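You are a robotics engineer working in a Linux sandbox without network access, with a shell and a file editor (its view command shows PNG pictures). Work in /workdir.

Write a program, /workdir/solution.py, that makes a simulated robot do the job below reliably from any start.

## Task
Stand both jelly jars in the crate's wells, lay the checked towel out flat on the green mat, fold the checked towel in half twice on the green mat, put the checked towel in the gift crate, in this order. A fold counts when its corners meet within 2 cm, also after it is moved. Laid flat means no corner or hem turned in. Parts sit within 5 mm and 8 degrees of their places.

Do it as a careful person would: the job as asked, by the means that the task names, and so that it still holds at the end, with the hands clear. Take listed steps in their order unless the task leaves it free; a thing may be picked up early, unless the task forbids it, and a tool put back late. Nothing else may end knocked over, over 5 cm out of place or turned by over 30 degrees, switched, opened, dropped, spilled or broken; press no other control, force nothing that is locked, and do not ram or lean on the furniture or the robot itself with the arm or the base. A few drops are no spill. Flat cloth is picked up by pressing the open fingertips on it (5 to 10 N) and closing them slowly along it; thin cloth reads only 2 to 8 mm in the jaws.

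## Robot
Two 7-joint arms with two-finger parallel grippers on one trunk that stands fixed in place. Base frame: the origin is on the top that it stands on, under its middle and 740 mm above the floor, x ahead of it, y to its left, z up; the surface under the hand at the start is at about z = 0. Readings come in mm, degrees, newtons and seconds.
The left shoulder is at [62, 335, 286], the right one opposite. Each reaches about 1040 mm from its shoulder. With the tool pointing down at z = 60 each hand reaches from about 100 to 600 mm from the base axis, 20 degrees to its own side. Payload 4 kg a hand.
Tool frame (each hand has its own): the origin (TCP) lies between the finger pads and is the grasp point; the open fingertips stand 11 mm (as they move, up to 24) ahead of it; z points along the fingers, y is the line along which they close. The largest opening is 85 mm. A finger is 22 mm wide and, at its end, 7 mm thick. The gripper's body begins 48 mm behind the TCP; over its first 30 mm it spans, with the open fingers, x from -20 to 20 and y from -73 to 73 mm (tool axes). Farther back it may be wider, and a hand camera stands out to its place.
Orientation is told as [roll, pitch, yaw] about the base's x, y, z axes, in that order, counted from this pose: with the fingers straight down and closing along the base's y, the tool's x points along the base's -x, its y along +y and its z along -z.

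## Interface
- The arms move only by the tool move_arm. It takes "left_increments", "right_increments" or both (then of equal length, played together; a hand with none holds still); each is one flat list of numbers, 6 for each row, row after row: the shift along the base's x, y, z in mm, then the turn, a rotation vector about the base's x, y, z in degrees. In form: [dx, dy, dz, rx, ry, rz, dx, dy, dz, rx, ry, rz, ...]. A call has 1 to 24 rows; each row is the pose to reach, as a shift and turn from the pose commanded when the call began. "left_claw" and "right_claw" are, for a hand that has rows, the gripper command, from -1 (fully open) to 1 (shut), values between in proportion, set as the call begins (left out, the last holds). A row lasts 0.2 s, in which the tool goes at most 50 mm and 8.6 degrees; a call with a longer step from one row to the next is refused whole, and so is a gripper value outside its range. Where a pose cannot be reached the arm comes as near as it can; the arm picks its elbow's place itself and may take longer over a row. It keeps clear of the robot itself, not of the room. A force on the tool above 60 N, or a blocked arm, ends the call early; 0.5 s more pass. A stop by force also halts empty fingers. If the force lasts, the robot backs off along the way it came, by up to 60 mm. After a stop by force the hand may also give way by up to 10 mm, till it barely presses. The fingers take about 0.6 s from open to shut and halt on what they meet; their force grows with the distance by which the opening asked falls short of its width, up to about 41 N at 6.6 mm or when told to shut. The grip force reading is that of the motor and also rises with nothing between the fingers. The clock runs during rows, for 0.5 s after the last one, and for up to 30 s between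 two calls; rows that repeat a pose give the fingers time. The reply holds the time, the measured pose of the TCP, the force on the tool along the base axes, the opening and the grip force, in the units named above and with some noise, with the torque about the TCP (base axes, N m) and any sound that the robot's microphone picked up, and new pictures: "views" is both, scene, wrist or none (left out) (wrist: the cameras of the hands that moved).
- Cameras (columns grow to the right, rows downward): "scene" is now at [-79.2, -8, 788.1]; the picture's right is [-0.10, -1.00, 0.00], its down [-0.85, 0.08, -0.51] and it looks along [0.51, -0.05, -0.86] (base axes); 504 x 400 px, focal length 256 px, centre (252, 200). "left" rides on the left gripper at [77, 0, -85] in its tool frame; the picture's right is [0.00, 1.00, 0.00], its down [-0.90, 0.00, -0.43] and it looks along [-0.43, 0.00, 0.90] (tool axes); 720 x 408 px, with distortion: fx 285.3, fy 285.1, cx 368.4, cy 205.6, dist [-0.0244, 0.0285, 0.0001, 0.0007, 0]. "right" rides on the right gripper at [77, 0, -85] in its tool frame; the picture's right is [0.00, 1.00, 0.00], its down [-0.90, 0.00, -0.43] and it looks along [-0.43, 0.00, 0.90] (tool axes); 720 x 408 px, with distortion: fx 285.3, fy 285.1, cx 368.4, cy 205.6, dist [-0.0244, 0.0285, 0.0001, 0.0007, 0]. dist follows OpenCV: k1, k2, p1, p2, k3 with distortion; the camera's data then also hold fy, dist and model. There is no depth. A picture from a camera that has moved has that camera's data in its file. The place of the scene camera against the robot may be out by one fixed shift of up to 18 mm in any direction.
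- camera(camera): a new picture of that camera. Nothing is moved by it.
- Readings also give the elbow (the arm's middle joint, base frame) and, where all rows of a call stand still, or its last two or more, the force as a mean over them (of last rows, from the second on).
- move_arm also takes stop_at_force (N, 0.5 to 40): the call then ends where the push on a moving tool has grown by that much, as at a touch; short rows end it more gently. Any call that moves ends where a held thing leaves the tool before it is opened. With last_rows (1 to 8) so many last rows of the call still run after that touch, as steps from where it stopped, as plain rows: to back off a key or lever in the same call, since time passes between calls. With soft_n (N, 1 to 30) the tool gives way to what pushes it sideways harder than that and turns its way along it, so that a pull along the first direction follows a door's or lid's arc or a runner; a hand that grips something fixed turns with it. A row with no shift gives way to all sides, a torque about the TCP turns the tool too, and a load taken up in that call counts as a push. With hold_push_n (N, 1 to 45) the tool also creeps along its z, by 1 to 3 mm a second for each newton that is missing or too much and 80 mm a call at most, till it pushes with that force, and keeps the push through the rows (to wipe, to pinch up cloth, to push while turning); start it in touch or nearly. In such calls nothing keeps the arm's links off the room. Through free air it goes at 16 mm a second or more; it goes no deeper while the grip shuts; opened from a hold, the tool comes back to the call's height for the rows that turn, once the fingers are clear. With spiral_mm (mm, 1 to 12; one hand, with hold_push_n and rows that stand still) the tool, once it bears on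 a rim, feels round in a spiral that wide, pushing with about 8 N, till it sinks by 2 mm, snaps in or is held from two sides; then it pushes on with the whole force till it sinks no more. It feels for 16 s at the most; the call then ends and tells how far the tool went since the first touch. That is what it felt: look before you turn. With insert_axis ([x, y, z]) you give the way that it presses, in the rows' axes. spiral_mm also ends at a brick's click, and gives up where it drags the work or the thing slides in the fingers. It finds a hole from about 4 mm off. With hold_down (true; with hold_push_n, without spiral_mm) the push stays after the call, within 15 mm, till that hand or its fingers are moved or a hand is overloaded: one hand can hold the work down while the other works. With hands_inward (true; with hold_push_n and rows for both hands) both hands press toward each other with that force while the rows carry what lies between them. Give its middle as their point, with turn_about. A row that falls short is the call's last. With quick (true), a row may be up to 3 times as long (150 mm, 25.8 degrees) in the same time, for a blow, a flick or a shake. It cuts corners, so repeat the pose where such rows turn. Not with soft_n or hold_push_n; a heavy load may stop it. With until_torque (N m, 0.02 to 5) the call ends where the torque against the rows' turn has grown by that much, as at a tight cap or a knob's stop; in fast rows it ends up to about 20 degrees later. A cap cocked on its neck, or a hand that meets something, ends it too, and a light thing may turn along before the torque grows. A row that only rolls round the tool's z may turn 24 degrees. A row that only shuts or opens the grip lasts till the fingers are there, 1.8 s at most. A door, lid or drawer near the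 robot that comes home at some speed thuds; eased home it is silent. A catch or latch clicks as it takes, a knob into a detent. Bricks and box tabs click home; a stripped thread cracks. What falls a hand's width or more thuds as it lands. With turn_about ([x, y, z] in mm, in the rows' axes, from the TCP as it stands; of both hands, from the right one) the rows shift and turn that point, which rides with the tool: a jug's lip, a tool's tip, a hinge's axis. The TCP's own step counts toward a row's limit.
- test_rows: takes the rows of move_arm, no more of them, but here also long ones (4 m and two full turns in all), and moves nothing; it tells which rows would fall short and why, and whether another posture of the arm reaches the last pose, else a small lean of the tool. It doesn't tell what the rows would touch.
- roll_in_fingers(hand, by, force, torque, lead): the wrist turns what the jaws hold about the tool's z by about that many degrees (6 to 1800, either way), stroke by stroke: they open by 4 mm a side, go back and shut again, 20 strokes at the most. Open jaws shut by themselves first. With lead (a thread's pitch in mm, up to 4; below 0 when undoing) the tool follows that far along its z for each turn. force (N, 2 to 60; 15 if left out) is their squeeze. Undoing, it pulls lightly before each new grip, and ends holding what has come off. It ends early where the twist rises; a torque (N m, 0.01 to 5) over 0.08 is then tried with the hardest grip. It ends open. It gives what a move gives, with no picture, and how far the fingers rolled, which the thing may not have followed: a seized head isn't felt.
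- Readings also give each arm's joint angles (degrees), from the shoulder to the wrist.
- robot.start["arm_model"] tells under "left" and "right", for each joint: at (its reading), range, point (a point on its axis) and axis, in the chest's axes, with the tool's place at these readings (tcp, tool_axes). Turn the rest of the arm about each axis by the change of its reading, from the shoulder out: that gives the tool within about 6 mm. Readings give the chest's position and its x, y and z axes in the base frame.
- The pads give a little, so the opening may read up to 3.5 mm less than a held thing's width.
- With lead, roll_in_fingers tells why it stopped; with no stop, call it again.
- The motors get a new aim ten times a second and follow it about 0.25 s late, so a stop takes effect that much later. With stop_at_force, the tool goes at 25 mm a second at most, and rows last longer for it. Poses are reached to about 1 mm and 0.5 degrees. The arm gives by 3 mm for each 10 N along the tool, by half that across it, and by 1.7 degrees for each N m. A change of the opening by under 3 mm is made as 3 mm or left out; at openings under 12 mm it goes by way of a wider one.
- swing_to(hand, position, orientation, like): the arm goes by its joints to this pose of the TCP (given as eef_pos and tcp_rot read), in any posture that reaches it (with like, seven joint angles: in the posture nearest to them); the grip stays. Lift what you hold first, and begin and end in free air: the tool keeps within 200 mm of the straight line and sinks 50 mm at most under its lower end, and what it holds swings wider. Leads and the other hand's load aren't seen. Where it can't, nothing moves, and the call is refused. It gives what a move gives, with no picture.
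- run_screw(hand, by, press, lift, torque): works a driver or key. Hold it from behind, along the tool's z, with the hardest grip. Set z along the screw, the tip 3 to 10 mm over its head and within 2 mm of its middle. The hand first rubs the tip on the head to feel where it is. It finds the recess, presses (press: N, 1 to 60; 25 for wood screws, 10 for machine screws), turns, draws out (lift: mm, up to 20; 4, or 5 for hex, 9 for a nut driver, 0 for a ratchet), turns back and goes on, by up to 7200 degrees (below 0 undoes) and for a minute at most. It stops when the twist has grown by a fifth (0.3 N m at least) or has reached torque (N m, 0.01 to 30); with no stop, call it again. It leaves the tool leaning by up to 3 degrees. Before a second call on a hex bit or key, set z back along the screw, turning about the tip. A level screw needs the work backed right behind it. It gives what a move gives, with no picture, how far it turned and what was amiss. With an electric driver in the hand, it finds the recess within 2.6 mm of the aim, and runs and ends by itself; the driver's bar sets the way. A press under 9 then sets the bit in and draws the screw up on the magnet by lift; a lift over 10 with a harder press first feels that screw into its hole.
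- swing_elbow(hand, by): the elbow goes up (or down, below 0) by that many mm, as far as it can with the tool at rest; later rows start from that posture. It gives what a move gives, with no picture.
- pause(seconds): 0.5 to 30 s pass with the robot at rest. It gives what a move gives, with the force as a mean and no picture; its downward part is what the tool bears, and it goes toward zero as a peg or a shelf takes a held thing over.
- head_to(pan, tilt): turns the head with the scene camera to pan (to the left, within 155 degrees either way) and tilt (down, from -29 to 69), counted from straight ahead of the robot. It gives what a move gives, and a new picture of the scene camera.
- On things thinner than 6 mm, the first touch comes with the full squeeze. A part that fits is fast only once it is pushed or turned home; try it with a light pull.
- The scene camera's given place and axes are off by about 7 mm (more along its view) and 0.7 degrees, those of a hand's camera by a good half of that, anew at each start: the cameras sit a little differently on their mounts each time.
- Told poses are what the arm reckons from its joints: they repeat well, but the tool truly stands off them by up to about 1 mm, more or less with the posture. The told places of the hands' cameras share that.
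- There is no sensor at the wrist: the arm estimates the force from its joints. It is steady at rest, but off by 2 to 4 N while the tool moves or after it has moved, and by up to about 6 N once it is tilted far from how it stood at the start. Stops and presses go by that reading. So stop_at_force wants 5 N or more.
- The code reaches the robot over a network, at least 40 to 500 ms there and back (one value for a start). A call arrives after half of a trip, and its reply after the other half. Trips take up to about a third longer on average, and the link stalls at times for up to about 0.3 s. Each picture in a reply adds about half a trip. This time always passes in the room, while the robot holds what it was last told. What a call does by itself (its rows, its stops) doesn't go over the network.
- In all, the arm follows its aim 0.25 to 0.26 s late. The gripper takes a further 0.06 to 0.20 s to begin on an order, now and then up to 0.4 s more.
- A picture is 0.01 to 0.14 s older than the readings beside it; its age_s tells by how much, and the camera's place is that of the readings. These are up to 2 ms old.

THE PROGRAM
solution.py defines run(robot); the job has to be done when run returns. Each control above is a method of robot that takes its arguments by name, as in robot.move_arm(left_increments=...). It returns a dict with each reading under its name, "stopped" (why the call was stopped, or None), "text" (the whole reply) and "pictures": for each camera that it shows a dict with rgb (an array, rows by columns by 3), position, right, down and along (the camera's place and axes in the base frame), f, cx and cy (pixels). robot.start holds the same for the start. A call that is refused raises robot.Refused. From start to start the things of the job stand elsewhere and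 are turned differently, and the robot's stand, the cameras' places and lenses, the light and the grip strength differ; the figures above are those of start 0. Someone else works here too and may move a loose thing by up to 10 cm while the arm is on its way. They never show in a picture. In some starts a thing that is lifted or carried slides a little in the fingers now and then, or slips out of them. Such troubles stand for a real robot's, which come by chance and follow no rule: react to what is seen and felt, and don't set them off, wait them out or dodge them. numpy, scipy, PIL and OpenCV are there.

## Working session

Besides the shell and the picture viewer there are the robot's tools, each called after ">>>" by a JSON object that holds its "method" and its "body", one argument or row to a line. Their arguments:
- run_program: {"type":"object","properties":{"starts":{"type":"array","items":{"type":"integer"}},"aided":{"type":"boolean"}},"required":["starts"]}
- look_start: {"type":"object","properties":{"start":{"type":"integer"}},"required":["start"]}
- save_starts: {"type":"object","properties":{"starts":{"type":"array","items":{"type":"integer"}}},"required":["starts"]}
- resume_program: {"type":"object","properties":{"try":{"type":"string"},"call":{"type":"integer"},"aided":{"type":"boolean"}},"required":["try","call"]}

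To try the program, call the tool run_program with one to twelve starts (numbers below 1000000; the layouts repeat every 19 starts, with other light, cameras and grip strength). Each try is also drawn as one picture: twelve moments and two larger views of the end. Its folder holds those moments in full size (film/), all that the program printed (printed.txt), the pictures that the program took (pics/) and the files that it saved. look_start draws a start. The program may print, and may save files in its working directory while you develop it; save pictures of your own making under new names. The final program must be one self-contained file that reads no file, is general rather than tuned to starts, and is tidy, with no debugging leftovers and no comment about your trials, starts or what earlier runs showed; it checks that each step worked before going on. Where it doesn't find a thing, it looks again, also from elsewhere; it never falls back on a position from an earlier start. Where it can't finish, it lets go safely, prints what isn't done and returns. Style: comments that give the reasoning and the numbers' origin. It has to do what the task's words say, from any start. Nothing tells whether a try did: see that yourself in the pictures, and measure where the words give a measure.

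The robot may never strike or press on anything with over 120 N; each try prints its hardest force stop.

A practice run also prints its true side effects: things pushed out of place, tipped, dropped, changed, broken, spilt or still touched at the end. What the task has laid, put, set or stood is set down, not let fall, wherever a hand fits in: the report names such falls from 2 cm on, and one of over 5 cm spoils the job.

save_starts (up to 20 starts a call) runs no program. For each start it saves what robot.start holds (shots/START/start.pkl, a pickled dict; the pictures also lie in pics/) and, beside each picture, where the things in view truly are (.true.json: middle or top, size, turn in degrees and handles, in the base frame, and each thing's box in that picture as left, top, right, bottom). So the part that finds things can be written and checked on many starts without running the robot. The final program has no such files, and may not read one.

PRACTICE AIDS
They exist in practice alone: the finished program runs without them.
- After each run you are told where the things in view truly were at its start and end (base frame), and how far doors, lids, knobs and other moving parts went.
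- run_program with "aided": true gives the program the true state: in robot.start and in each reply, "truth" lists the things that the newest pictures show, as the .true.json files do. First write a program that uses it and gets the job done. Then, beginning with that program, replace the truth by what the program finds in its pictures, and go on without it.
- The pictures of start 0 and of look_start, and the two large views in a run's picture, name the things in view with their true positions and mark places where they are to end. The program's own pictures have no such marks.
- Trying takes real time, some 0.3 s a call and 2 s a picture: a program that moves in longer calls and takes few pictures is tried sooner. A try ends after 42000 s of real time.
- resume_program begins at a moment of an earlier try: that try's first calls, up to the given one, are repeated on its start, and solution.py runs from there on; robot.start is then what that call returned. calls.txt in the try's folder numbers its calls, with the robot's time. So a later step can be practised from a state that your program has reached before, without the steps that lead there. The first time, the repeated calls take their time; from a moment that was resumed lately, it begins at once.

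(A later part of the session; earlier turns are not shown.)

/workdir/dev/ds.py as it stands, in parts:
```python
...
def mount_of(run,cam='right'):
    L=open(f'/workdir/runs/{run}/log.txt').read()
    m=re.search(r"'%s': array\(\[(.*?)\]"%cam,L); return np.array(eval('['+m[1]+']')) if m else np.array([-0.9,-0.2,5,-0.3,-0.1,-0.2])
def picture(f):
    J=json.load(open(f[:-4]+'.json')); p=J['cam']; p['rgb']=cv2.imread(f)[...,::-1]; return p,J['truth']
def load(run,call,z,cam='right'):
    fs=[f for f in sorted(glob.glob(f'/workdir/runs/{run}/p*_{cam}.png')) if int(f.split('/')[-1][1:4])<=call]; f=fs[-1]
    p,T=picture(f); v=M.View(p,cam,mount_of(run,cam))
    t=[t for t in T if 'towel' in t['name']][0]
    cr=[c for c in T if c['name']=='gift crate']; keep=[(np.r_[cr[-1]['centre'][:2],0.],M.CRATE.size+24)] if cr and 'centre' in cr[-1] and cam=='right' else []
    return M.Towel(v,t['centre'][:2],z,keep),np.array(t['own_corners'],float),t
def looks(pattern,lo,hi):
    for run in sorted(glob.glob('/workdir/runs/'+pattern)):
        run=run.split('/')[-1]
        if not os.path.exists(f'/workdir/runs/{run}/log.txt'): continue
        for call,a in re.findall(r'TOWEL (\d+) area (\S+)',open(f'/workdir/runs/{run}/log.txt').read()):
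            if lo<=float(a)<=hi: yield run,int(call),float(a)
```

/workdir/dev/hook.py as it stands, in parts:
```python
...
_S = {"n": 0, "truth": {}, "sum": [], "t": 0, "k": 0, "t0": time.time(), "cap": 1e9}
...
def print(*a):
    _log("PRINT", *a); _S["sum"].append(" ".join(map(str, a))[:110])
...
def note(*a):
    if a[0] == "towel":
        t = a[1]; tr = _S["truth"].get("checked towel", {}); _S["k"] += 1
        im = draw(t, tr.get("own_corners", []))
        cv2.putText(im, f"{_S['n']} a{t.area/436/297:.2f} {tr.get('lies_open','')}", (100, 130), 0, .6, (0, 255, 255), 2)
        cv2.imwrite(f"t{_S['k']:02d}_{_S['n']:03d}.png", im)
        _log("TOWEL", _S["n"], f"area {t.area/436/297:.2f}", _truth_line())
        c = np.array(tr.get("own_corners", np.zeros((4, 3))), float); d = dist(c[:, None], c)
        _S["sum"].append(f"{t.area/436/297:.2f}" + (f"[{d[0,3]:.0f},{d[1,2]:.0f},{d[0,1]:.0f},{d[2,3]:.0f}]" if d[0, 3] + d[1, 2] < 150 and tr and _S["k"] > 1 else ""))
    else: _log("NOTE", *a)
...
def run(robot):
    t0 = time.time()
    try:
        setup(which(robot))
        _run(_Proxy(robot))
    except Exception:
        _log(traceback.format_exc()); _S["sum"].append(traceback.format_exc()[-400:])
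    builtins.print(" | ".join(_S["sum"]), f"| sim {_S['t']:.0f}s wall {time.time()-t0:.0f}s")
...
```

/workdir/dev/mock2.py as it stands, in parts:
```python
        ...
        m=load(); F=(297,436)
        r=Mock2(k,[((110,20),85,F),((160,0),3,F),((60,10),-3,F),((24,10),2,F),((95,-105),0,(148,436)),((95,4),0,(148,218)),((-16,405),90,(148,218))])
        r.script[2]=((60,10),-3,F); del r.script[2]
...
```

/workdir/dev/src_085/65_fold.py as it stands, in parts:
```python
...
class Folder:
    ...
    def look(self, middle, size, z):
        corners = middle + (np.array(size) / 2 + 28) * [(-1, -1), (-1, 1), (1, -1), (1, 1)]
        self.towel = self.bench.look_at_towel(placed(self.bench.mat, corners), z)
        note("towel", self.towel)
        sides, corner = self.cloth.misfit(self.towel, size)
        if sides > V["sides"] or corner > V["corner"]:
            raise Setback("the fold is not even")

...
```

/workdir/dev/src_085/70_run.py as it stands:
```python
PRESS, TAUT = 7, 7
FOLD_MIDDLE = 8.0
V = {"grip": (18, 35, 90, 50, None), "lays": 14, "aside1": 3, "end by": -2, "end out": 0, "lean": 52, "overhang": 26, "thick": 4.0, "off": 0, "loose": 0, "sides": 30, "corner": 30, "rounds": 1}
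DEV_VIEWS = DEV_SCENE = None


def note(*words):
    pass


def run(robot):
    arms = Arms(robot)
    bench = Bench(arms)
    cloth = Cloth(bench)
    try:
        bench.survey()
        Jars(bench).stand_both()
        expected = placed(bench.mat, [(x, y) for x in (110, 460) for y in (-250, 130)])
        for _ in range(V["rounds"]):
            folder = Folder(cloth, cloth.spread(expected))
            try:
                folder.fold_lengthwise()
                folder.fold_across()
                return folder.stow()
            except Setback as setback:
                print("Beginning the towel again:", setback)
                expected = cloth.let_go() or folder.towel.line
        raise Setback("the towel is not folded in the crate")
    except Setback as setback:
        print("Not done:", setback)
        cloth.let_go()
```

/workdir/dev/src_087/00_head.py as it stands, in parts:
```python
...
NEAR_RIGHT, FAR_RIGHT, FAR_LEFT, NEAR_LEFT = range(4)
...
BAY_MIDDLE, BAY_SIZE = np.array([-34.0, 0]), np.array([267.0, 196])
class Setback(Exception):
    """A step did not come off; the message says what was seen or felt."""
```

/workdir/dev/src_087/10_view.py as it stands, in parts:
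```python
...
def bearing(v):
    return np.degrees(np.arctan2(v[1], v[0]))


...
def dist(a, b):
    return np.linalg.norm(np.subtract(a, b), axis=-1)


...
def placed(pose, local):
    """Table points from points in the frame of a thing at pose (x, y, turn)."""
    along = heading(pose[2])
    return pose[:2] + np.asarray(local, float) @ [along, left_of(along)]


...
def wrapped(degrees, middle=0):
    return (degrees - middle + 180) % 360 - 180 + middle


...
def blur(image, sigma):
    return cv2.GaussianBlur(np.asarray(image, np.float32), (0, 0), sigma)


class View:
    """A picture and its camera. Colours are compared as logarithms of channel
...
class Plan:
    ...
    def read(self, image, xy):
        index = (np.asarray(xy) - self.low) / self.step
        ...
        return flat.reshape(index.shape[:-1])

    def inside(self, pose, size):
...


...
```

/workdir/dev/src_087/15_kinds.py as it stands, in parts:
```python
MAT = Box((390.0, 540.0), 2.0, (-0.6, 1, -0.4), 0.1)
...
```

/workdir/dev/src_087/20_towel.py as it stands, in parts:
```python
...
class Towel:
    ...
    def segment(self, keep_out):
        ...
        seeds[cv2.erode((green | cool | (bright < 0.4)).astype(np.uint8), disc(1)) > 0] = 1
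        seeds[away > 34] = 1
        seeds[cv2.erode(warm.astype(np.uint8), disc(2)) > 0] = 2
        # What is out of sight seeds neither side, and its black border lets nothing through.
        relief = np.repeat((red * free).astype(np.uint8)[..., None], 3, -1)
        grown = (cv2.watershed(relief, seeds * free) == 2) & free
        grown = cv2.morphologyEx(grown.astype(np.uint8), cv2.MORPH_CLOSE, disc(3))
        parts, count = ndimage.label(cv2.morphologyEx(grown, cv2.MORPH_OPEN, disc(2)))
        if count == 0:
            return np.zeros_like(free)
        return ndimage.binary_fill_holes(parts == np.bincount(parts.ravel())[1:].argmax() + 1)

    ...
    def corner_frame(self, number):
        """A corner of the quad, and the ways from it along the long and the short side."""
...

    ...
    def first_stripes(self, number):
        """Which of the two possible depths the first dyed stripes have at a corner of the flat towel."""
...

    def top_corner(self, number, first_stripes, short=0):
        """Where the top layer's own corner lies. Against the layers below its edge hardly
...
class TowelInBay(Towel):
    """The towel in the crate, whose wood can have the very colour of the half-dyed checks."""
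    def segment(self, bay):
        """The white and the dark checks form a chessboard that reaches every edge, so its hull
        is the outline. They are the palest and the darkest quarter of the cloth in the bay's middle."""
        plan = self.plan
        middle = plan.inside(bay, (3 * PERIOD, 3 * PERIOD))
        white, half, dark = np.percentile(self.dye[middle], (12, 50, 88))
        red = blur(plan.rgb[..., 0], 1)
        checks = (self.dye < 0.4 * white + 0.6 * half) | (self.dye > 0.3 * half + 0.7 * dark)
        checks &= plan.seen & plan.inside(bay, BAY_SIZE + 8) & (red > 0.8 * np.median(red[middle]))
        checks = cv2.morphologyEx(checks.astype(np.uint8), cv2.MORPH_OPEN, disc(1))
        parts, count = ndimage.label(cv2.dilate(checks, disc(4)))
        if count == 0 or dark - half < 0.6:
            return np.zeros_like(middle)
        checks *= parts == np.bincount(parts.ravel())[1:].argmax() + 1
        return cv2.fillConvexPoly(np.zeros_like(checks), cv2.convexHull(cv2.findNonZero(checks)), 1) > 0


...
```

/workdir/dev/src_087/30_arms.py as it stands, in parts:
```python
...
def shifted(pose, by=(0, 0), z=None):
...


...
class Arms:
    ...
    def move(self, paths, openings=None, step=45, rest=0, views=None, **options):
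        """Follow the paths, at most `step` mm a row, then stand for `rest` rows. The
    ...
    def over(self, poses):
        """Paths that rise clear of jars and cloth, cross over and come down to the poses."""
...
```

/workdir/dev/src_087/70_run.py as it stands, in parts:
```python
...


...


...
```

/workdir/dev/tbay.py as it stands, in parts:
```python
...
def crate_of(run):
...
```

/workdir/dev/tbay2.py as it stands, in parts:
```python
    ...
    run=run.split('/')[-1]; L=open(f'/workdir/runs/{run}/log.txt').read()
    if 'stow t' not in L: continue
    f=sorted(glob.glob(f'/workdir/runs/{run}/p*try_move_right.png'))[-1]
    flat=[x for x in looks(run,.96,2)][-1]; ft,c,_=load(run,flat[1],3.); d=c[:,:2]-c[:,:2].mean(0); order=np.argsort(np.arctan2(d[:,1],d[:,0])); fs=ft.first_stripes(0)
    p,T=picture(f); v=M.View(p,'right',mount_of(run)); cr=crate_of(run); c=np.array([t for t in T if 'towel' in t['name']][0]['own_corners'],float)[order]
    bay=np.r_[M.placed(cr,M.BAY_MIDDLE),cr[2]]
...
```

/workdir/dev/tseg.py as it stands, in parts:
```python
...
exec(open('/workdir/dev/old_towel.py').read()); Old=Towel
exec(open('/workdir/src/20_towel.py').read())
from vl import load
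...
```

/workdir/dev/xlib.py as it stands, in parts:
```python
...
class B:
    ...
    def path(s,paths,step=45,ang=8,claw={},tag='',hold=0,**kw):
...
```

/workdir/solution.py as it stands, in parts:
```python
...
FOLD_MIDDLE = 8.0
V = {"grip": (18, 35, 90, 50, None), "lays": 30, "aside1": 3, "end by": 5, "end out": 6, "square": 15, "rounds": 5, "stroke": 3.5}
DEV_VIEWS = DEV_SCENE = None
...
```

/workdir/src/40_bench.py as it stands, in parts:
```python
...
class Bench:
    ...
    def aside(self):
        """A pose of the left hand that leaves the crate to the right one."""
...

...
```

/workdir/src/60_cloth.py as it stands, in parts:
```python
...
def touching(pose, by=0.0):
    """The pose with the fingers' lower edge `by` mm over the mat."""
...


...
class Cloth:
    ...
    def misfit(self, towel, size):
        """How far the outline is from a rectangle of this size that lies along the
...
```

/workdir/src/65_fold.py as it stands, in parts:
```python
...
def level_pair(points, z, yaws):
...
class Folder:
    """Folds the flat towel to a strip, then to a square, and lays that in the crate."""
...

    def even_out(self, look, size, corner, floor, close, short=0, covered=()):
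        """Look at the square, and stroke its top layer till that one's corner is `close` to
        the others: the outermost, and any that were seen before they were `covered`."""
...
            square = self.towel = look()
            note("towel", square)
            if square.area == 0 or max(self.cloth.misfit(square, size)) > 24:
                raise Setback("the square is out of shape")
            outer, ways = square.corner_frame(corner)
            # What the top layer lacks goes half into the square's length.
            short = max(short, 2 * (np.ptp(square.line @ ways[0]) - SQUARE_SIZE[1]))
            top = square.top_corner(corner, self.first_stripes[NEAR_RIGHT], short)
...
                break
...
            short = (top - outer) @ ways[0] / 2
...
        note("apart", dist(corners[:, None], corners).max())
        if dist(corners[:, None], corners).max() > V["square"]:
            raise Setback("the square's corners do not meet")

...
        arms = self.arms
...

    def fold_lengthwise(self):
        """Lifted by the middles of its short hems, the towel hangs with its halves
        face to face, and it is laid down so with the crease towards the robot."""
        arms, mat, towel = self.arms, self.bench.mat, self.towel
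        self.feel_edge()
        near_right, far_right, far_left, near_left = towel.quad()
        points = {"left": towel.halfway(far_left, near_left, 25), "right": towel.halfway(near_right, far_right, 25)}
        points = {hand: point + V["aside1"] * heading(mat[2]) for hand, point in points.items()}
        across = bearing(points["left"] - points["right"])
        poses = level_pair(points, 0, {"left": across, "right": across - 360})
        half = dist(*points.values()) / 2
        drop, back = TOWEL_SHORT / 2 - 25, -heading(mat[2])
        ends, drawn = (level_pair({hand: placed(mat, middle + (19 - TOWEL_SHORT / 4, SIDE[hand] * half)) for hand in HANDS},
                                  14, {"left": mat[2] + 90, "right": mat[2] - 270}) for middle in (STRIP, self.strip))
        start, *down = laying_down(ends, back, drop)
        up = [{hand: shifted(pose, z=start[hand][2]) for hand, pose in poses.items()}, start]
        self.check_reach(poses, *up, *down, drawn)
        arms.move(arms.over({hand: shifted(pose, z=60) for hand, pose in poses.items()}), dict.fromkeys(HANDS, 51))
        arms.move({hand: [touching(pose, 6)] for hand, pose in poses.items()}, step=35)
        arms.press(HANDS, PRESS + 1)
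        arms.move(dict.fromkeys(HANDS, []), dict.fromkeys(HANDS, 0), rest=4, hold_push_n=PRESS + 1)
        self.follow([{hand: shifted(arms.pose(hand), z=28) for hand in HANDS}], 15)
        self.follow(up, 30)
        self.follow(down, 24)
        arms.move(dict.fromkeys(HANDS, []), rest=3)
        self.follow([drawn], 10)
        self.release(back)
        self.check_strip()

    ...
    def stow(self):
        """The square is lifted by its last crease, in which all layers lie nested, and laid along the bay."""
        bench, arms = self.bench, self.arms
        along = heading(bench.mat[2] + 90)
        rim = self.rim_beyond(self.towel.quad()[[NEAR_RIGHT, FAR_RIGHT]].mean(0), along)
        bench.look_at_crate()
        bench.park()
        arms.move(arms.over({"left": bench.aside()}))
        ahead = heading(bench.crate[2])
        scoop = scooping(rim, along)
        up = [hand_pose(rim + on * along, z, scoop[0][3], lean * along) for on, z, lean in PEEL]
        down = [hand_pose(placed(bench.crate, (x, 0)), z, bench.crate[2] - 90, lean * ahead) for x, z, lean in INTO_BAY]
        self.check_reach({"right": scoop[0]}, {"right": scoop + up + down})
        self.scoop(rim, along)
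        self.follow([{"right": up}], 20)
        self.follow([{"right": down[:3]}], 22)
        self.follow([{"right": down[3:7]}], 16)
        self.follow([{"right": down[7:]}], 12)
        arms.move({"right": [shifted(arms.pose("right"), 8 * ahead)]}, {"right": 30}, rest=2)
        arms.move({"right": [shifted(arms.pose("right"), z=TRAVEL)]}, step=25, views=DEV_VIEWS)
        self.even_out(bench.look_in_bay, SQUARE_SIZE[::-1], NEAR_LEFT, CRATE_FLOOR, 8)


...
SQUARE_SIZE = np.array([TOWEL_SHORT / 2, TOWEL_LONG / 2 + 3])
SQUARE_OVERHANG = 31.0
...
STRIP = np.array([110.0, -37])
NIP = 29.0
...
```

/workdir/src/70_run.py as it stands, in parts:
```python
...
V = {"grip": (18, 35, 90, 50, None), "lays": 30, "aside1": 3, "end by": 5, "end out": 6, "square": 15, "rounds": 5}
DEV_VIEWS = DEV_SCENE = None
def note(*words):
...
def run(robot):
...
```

>>> {"method": "resume_program", "body": {
  "try": "087_start248",
  "call": 149,
  "aided": true
}}

```text
start 248: the program ran to its end; ended at 483 s after 80 calls; force stops 0; side effects: none; picture: runs/095_start248/film.png
truly, at the start (base frame, mm): cactus jelly jar middle [537.0, 324.0, 41.0], turned -132.0 degrees; cactus jelly jar middle [447.0, 370.0, 41.0], turned 177.0 degrees; checked towel middle [593.0, -257.0, 26.0], its own corners [[711.0, -332.0, 23.0], [637.0, -345.0, 1.0], [519.0, -190.0, 2.0], [674.0, -308.0, 37.0]], 19% lying open; green mat top [285.0, -220.0, 2.0], turned 90.0 degrees; gift crate top [269.0, 185.0, 5.0], turned 90.0 degrees; gift crate middle [303.0, 185.0, 20.0], turned 90.0 degrees
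truly, at the end (base frame, mm): cactus jelly jar middle [438.0, 118.0, 46.0], turned -131.0 degrees; cactus jelly jar middle [438.0, 252.0, 46.0], turned 172.0 degrees; checked towel middle [368.0, -416.0, 6.0], its own corners [[434.0, -293.0, 3.0], [432.0, -292.0, 10.0], [431.0, -336.0, 3.0], [435.0, -340.0, 4.0]], 28% lying open; green mat top [285.0, -220.0, 2.0], turned 90.0 degrees; gift crate top [269.0, 185.0, 5.0], turned 90.0 degrees; press lid middle [348.0, 565.0, 21.0], turned 90.0 degrees; press lever middle [190.0, 530.0, 25.0], turned 180.0 degrees; press base middle [310.0, 780.0, 14.0], turned 90.0 degrees
0.24 | by14 back5 z 6.7 8.8 8.6 dy [0, 0, 0, 8] rel [0, -3, 0, -8] | by-14 back5 z 6.8 9.1 9.2 dy [0, 0, 0, 0] rel [0, -3, 0, -8] | by14 back4 z 6.8 7.8 7.8 dy [0, 2, 6, 12] rel [0, -1, 6, 4] | by-14 back4 z 7.4 9.5 9.4 dy [0, 0, 0, 0] rel [0, -1, 6, 4] | by14 back3.2 z 7.3 8.7 8.0 dy [0, 0, 11, 12] rel [0, -1, 17, 16] | by-14 back3.2 z 8.0 10.7 10.6 dy [0, 0, 0, 0] rel [0, -1, 17, 16] | by14 back2.4 z 7.5 8.0 8.2 dy [0, 0, 12, 13] rel [0, -1, 29, 29] | by-14 back2.4 z 6.8 7.2 6.9 dy [0, -3, -6, -6] rel [0, -4, 23, 23] | by14 back1.6 z 6.7 7.0 6.4 dy [0, 0, 12, 13] rel [0, -4, 35, 36] | by-14 back1.6 z 5.8 6.1 6.3 dy [-2, -4, -6, -5] rel [0, -6, 31, 33] | by14 back0.8 z 6.0 6.1 5.5 dy [0, 1, 13, 11] rel [0, -5, 44, 44] | by-14 back0.8 z 5.2 5.4 5.3 dy [0, 0, -6, -5] rel [0, -5, 38, 39] | by14 back0 z 5.5 5.5 5.3 dy [0, 2, 12, 11] rel [0, -3, 50, 50] | by-14 back0 z 5.9 5.7 5.4 dy [0, -1, -7, -6] rel [0, -4, 43, 44] | sim 483s wall 954s
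```

```bash
cd /workdir && python3 - <<'E'
s=open('src/65_fold.py').read()
a=s.index('    def even_out'); b=s.index('    def fold_lengthwise')
s=s[:a]+'''    def even_out(self, look, size, corner, floor, close, short=0, covered=()):
        """Look at the square, and stroke its top layer till that one's corner is `close` to
        the others: the outermost, and any that were seen before they were `covered`."""
        lower = None
        for height in (*STROKE_HEIGHTS, None):
            square = self.towel = look()
            note("towel", square)
            if square.area == 0 or max(self.cloth.misfit(square, size)) > 24:
                raise Setback("the square is out of shape")
            outer, ways = square.corner_frame(corner)
            # What the top layer lacks goes half into the square's length.
            short = max(short, 2 * (np.ptp(square.line @ ways[0]) - SQUARE_SIZE[1]))
            top = square.top_corner(corner, self.first_stripes[NEAR_RIGHT], short)
            # A stroke may draw the second layer out too, but the lowest ones stay as first seen.
            lower = lower or [outer + (2, 2) @ ways, *covered]
            off = np.mean(lower, 0) - top
            note("top", top, "outer", outer, "short", short, "off", off)
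            if height is None or np.linalg.norm(off) < close:
                break
            self.stroke(top + (30, 45) @ ways, floor + height, off, -ways[0])
            short = (top - outer) @ ways[0] / 2
        corners = np.array([top, outer, *lower])
        note("apart", dist(corners[:, None], corners).max())
        if dist(corners[:, None], corners).max() > V["square"]:
            raise Setback("the square's corners do not meet")

    def stroke(self, spot, z, by, outward):
        """Shut fingertips that only just bear on the square draw its top layer alone along."""
        arms = self.arms
        pose = level_pair({"right": spot}, z, {"right": wrapped(bearing(outward) + 90, -130)})["right"]
        pose = touching(pose, z - MAT.height)
        arms.move(arms.over({"right": shifted(pose, z=40), "left": self.bench.aside()}), {"right": 0})
        arms.move({"right": [pose]}, step=12, rest=1)
        arms.move({"right": [shifted(pose, by)]}, step=6, views=DEV_VIEWS)
        arms.move({"right": [shifted(pose, by, 60)]}, step=25)

'''+s[b:]
s=s.replace("SQUARE_OVERHANG = 31.0\n","SQUARE_OVERHANG = 31.0\nSTROKE_HEIGHTS = (5.9, 5.3, 4.7)\n")
open('src/65_fold.py','w').write(s)
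s=open('src/70_run.py').read().replace(', "stroke": 3.5',''); open('src/70_run.py','w').write(s)
E
python3 - <<'E'
import sys; sys.path.insert(0,'/workdir/dev'); from tbay import *
f='/workdir/runs/094_start248/p051_try_move_right.png'
p,T=picture(f); v=M.View(p,'right',mount_of('087_start248')); cr=crate_of('087_start248'); bay=np.r_[M.placed(cr,M.BAY_MIDDLE),cr[2]]
t=M.TowelInBay(v,bay[:2],13.,bay); plan=t.plan
middle=plan.inside(bay,(108,108)); w,h,d=np.percentile(t.dye[middle],(12,50,88)); red=M.blur(plan.rgb[...,0],1); print(w,h,d,np.median(red[middle]))
a=(t.dye<.4*w+.6*h); b=t.dye>.3*h+.7*d; r=red>.8*np.median(red[middle])
im=plan.rgb[...,::-1].astype(np.uint8); m=np.stack([a&r,b&r,plan.inside(bay,M.BAY_SIZE+8)*.3],-1)*255
cv2.imwrite('/workdir/view/m.png',cv2.resize(np.hstack([im[240:432,200:440],m[240:432,200:440].astype(np.uint8)]),None,fx=3,fy=3))
E
```

```text
0.012729935832321642 0.24400252103805542 1.216621150970459 254.44878
```

View /workdir/view/m.png

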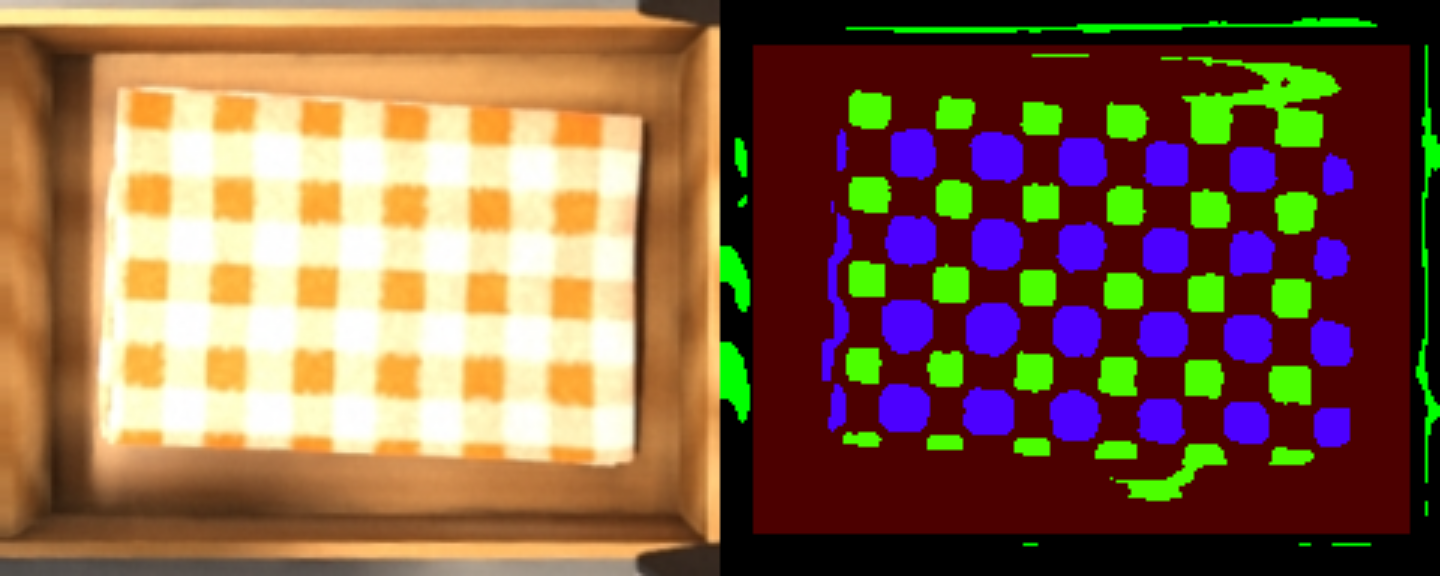

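```bash
cd /workdir && python3 - <<'E'
s=open('src/20_towel.py').read()
a=s.index('        checks = (self.dye < 0.4'); b=s.index('        checks = cv2.morphologyEx(checks.astype')
s=s[:a]+'''        if dark - half < 0.6:
            return np.zeros_like(middle)
        checks = np.zeros_like(middle)
        for shade, least in ((self.dye < 0.4 * white + 0.6 * half, 0.8), (self.dye > 0.3 * half + 0.7 * dark, 0.94)):
            checks |= shade & (red > least * np.median(red[shade & middle]))
        checks &= plan.seen & plan.inside(bay, BAY_SIZE + 8)
'''+s[b:]
s=s.replace("        if count == 0 or dark - half < 0.6:\n","        if count == 0:\n")
open('src/20_towel.py','w').write(s)
s=open('dev/tbay2.py').read()
s=s.replace("""    if 'stow t' not in L: continue
    f=sorted(glob.glob(f'/workdir/runs/{run}/p*try_move_right.png'))[-1]
    flat=[x for x in looks(run,.96,2)][-1]; ft,c,_=load(run,flat[1],3.)""","""    if 'stow t' not in L: continue
    f=sorted(glob.glob(f'/workdir/runs/{run}/p*try_move_right.png'))[-1]
    if run[:3]=='094': f='/workdir/runs/094_start248/p051_try_move_right.png'; run='087_start248'
    flat=[x for x in looks(run,.96,2)][-1]; ft,c,_=load(run,flat[1],3.)""")
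open('dev/tbay2.py','w').write(s)
E
python3 dev/tbay2.py '087*' '094*'
```

```text
087_start248 sides [202.7 146.1 216.6 147.7] lack [5.6 4.3 3.5 5. ] short -5 top-B3 [ 0.1 -3.4] q-B0 [ 0.6 -0.2] est 19 true 32
087_start251 sides [216.1 144.8 234.1 150.3] lack [ 6.  12.   9.6 11.2] short 30 top-B3 [-0.2  2.6] q-B0 [-0.2  8.3] est 38 true 50
087_start253 sides [205.7 139.4 228.5 145.8] lack [ 2.5  8.4  4.4 10.6] short 19 top-B3 [-2.9 -0. ] q-B0 [-7.   0.8] est 37 true 41
087_start255 sides [216.8 141.9 200.8 150. ] lack [19.3  2.2  5.4  4.4] short -36 top-B3 [ 3.  -0.4] q-B0 [4.6 2.5] est 1 true 13
087_start256 sides [211.5 139.7 218.5 142.2] lack [5.1 8.8 6.3 8.9] short -1 top-B3 [2.9 1.8] q-B0 [-2.9 -5. ] est 22 true 26
087_start258 sides [200.7 142.2 215.8 146.3] lack [5.5 6.9 2.5 7.1] short -6 top-B3 [ 2.3 -1.6] q-B0 [3.1 1.1] est 21 true 29
087_start248 sides [214.7 145.8 224.4 149.6] lack [ 5.2 12.   8.9  8.4] short 11 top-B3 [-0.7 -1.4] q-B0 [-10.1   2.3] est 6 true 11
```

View /workdir/view/m.png

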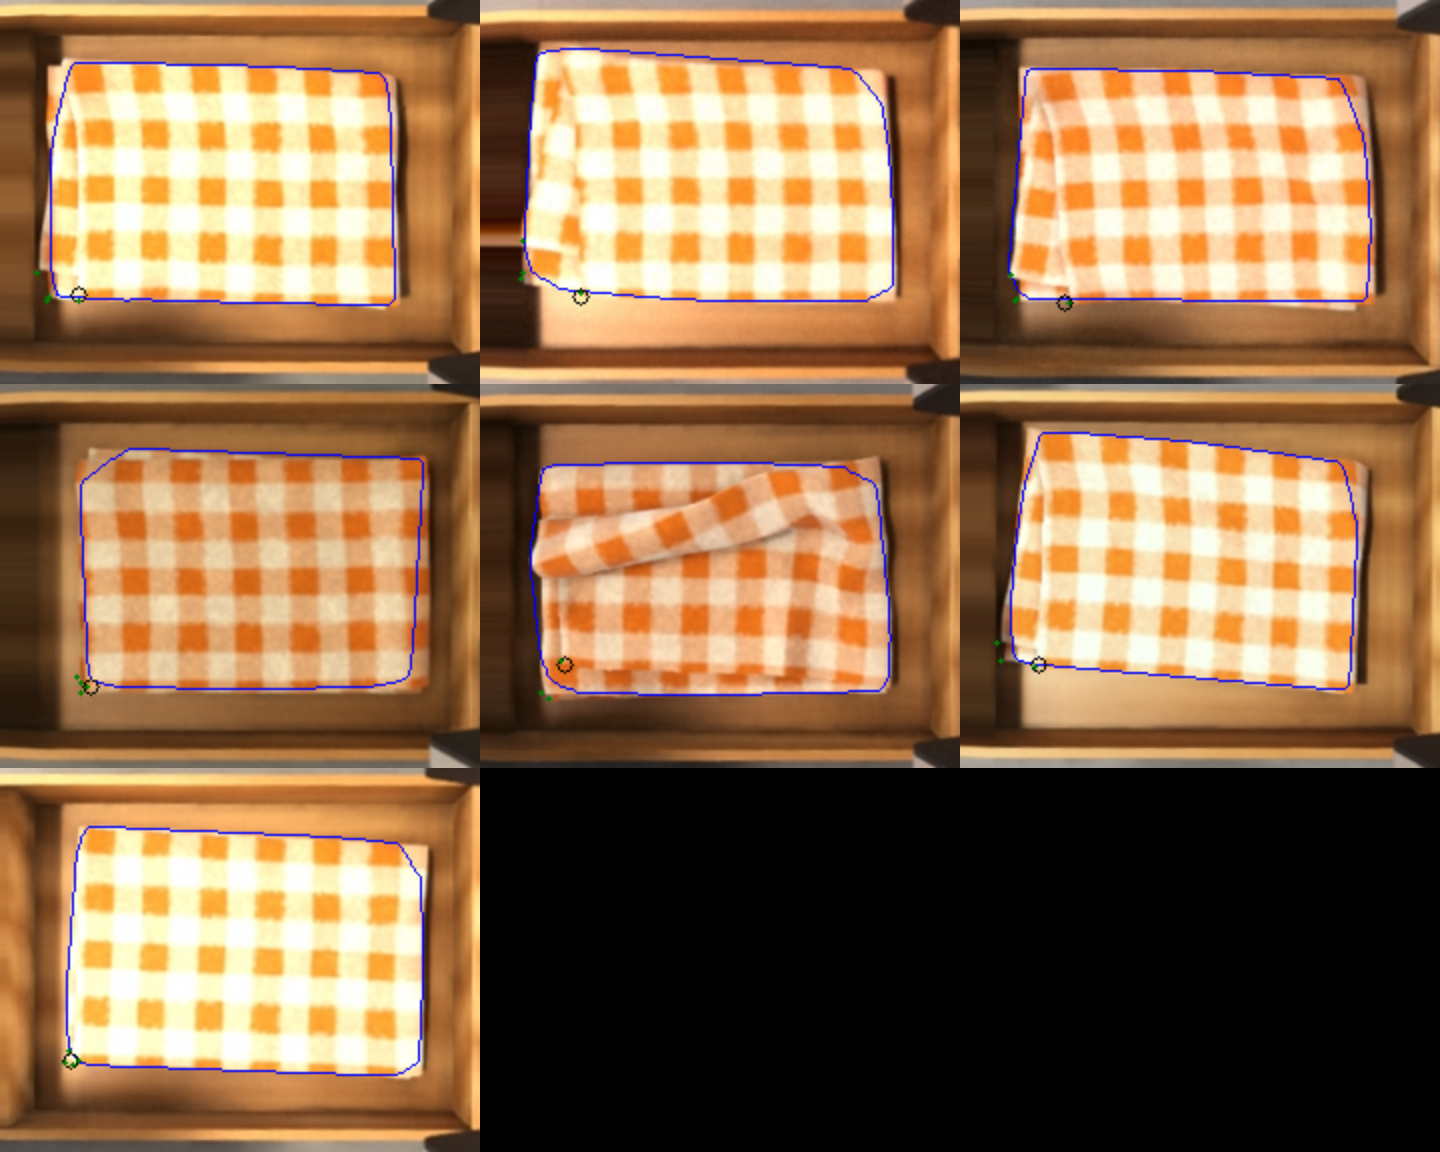

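```bash
cd /workdir && sed -i 's/self.even_out(bench.look_in_bay, SQUARE_SIZE\[::-1\], NEAR_LEFT/self.even_out(bench.look_in_bay, SQUARE_SIZE[::-1] - (8, 2), NEAR_LEFT/' src/65_fold.py && sed -i 's/((-16,405),90,(148,218))\])/((95,-222),0,(148,218)),((-16,405),90,(148,218))])/' dev/mock2.py && dev/build.sh && timeout 500 python3 dev/mock2.py 0 2>&1 | tail -12
cat > dev/b4.py <<'E'
def setup(k):
    global DEV_VIEWS, DEV_SCENE
    DEV_VIEWS, DEV_SCENE = "wrist", None
    _S["cap"] = 5300
_stow = Folder.stow
def stow(self):
    _S["cap"] += 400
    try: _stow(self)
    finally:
        c = np.array(_S["truth"]["checked towel"]["own_corners"], float); _S["sum"].append(f"END {dist(c[:, None], c).max():.0f}")
Folder.stow = stow
_reach = Folder.check_reach
def check_reach(self, *a):
    try: _reach(self, *a)
    except Setback: _S["sum"].append("REACH?")
Folder.check_reach = check_reach
E
sed -i 's/f"\[{d\[0,3\]:.0f},{d\[1,2\]:.0f},{d\[0,1\]:.0f},{d\[2,3\]:.0f}\]"/f"[{d.max():.0f}]"/; s/_S\["sum"\].append(traceback.format_exc()\[-400:\])/_S["sum"].append(traceback.format_exc().strip().split("\\n")[-1][:150])/' dev/hook.py; dev/build.sh dev/b4.py
```

```text
1836 solution.py
/tmp/tmpdbxo7nkj
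1941 solution.py
```

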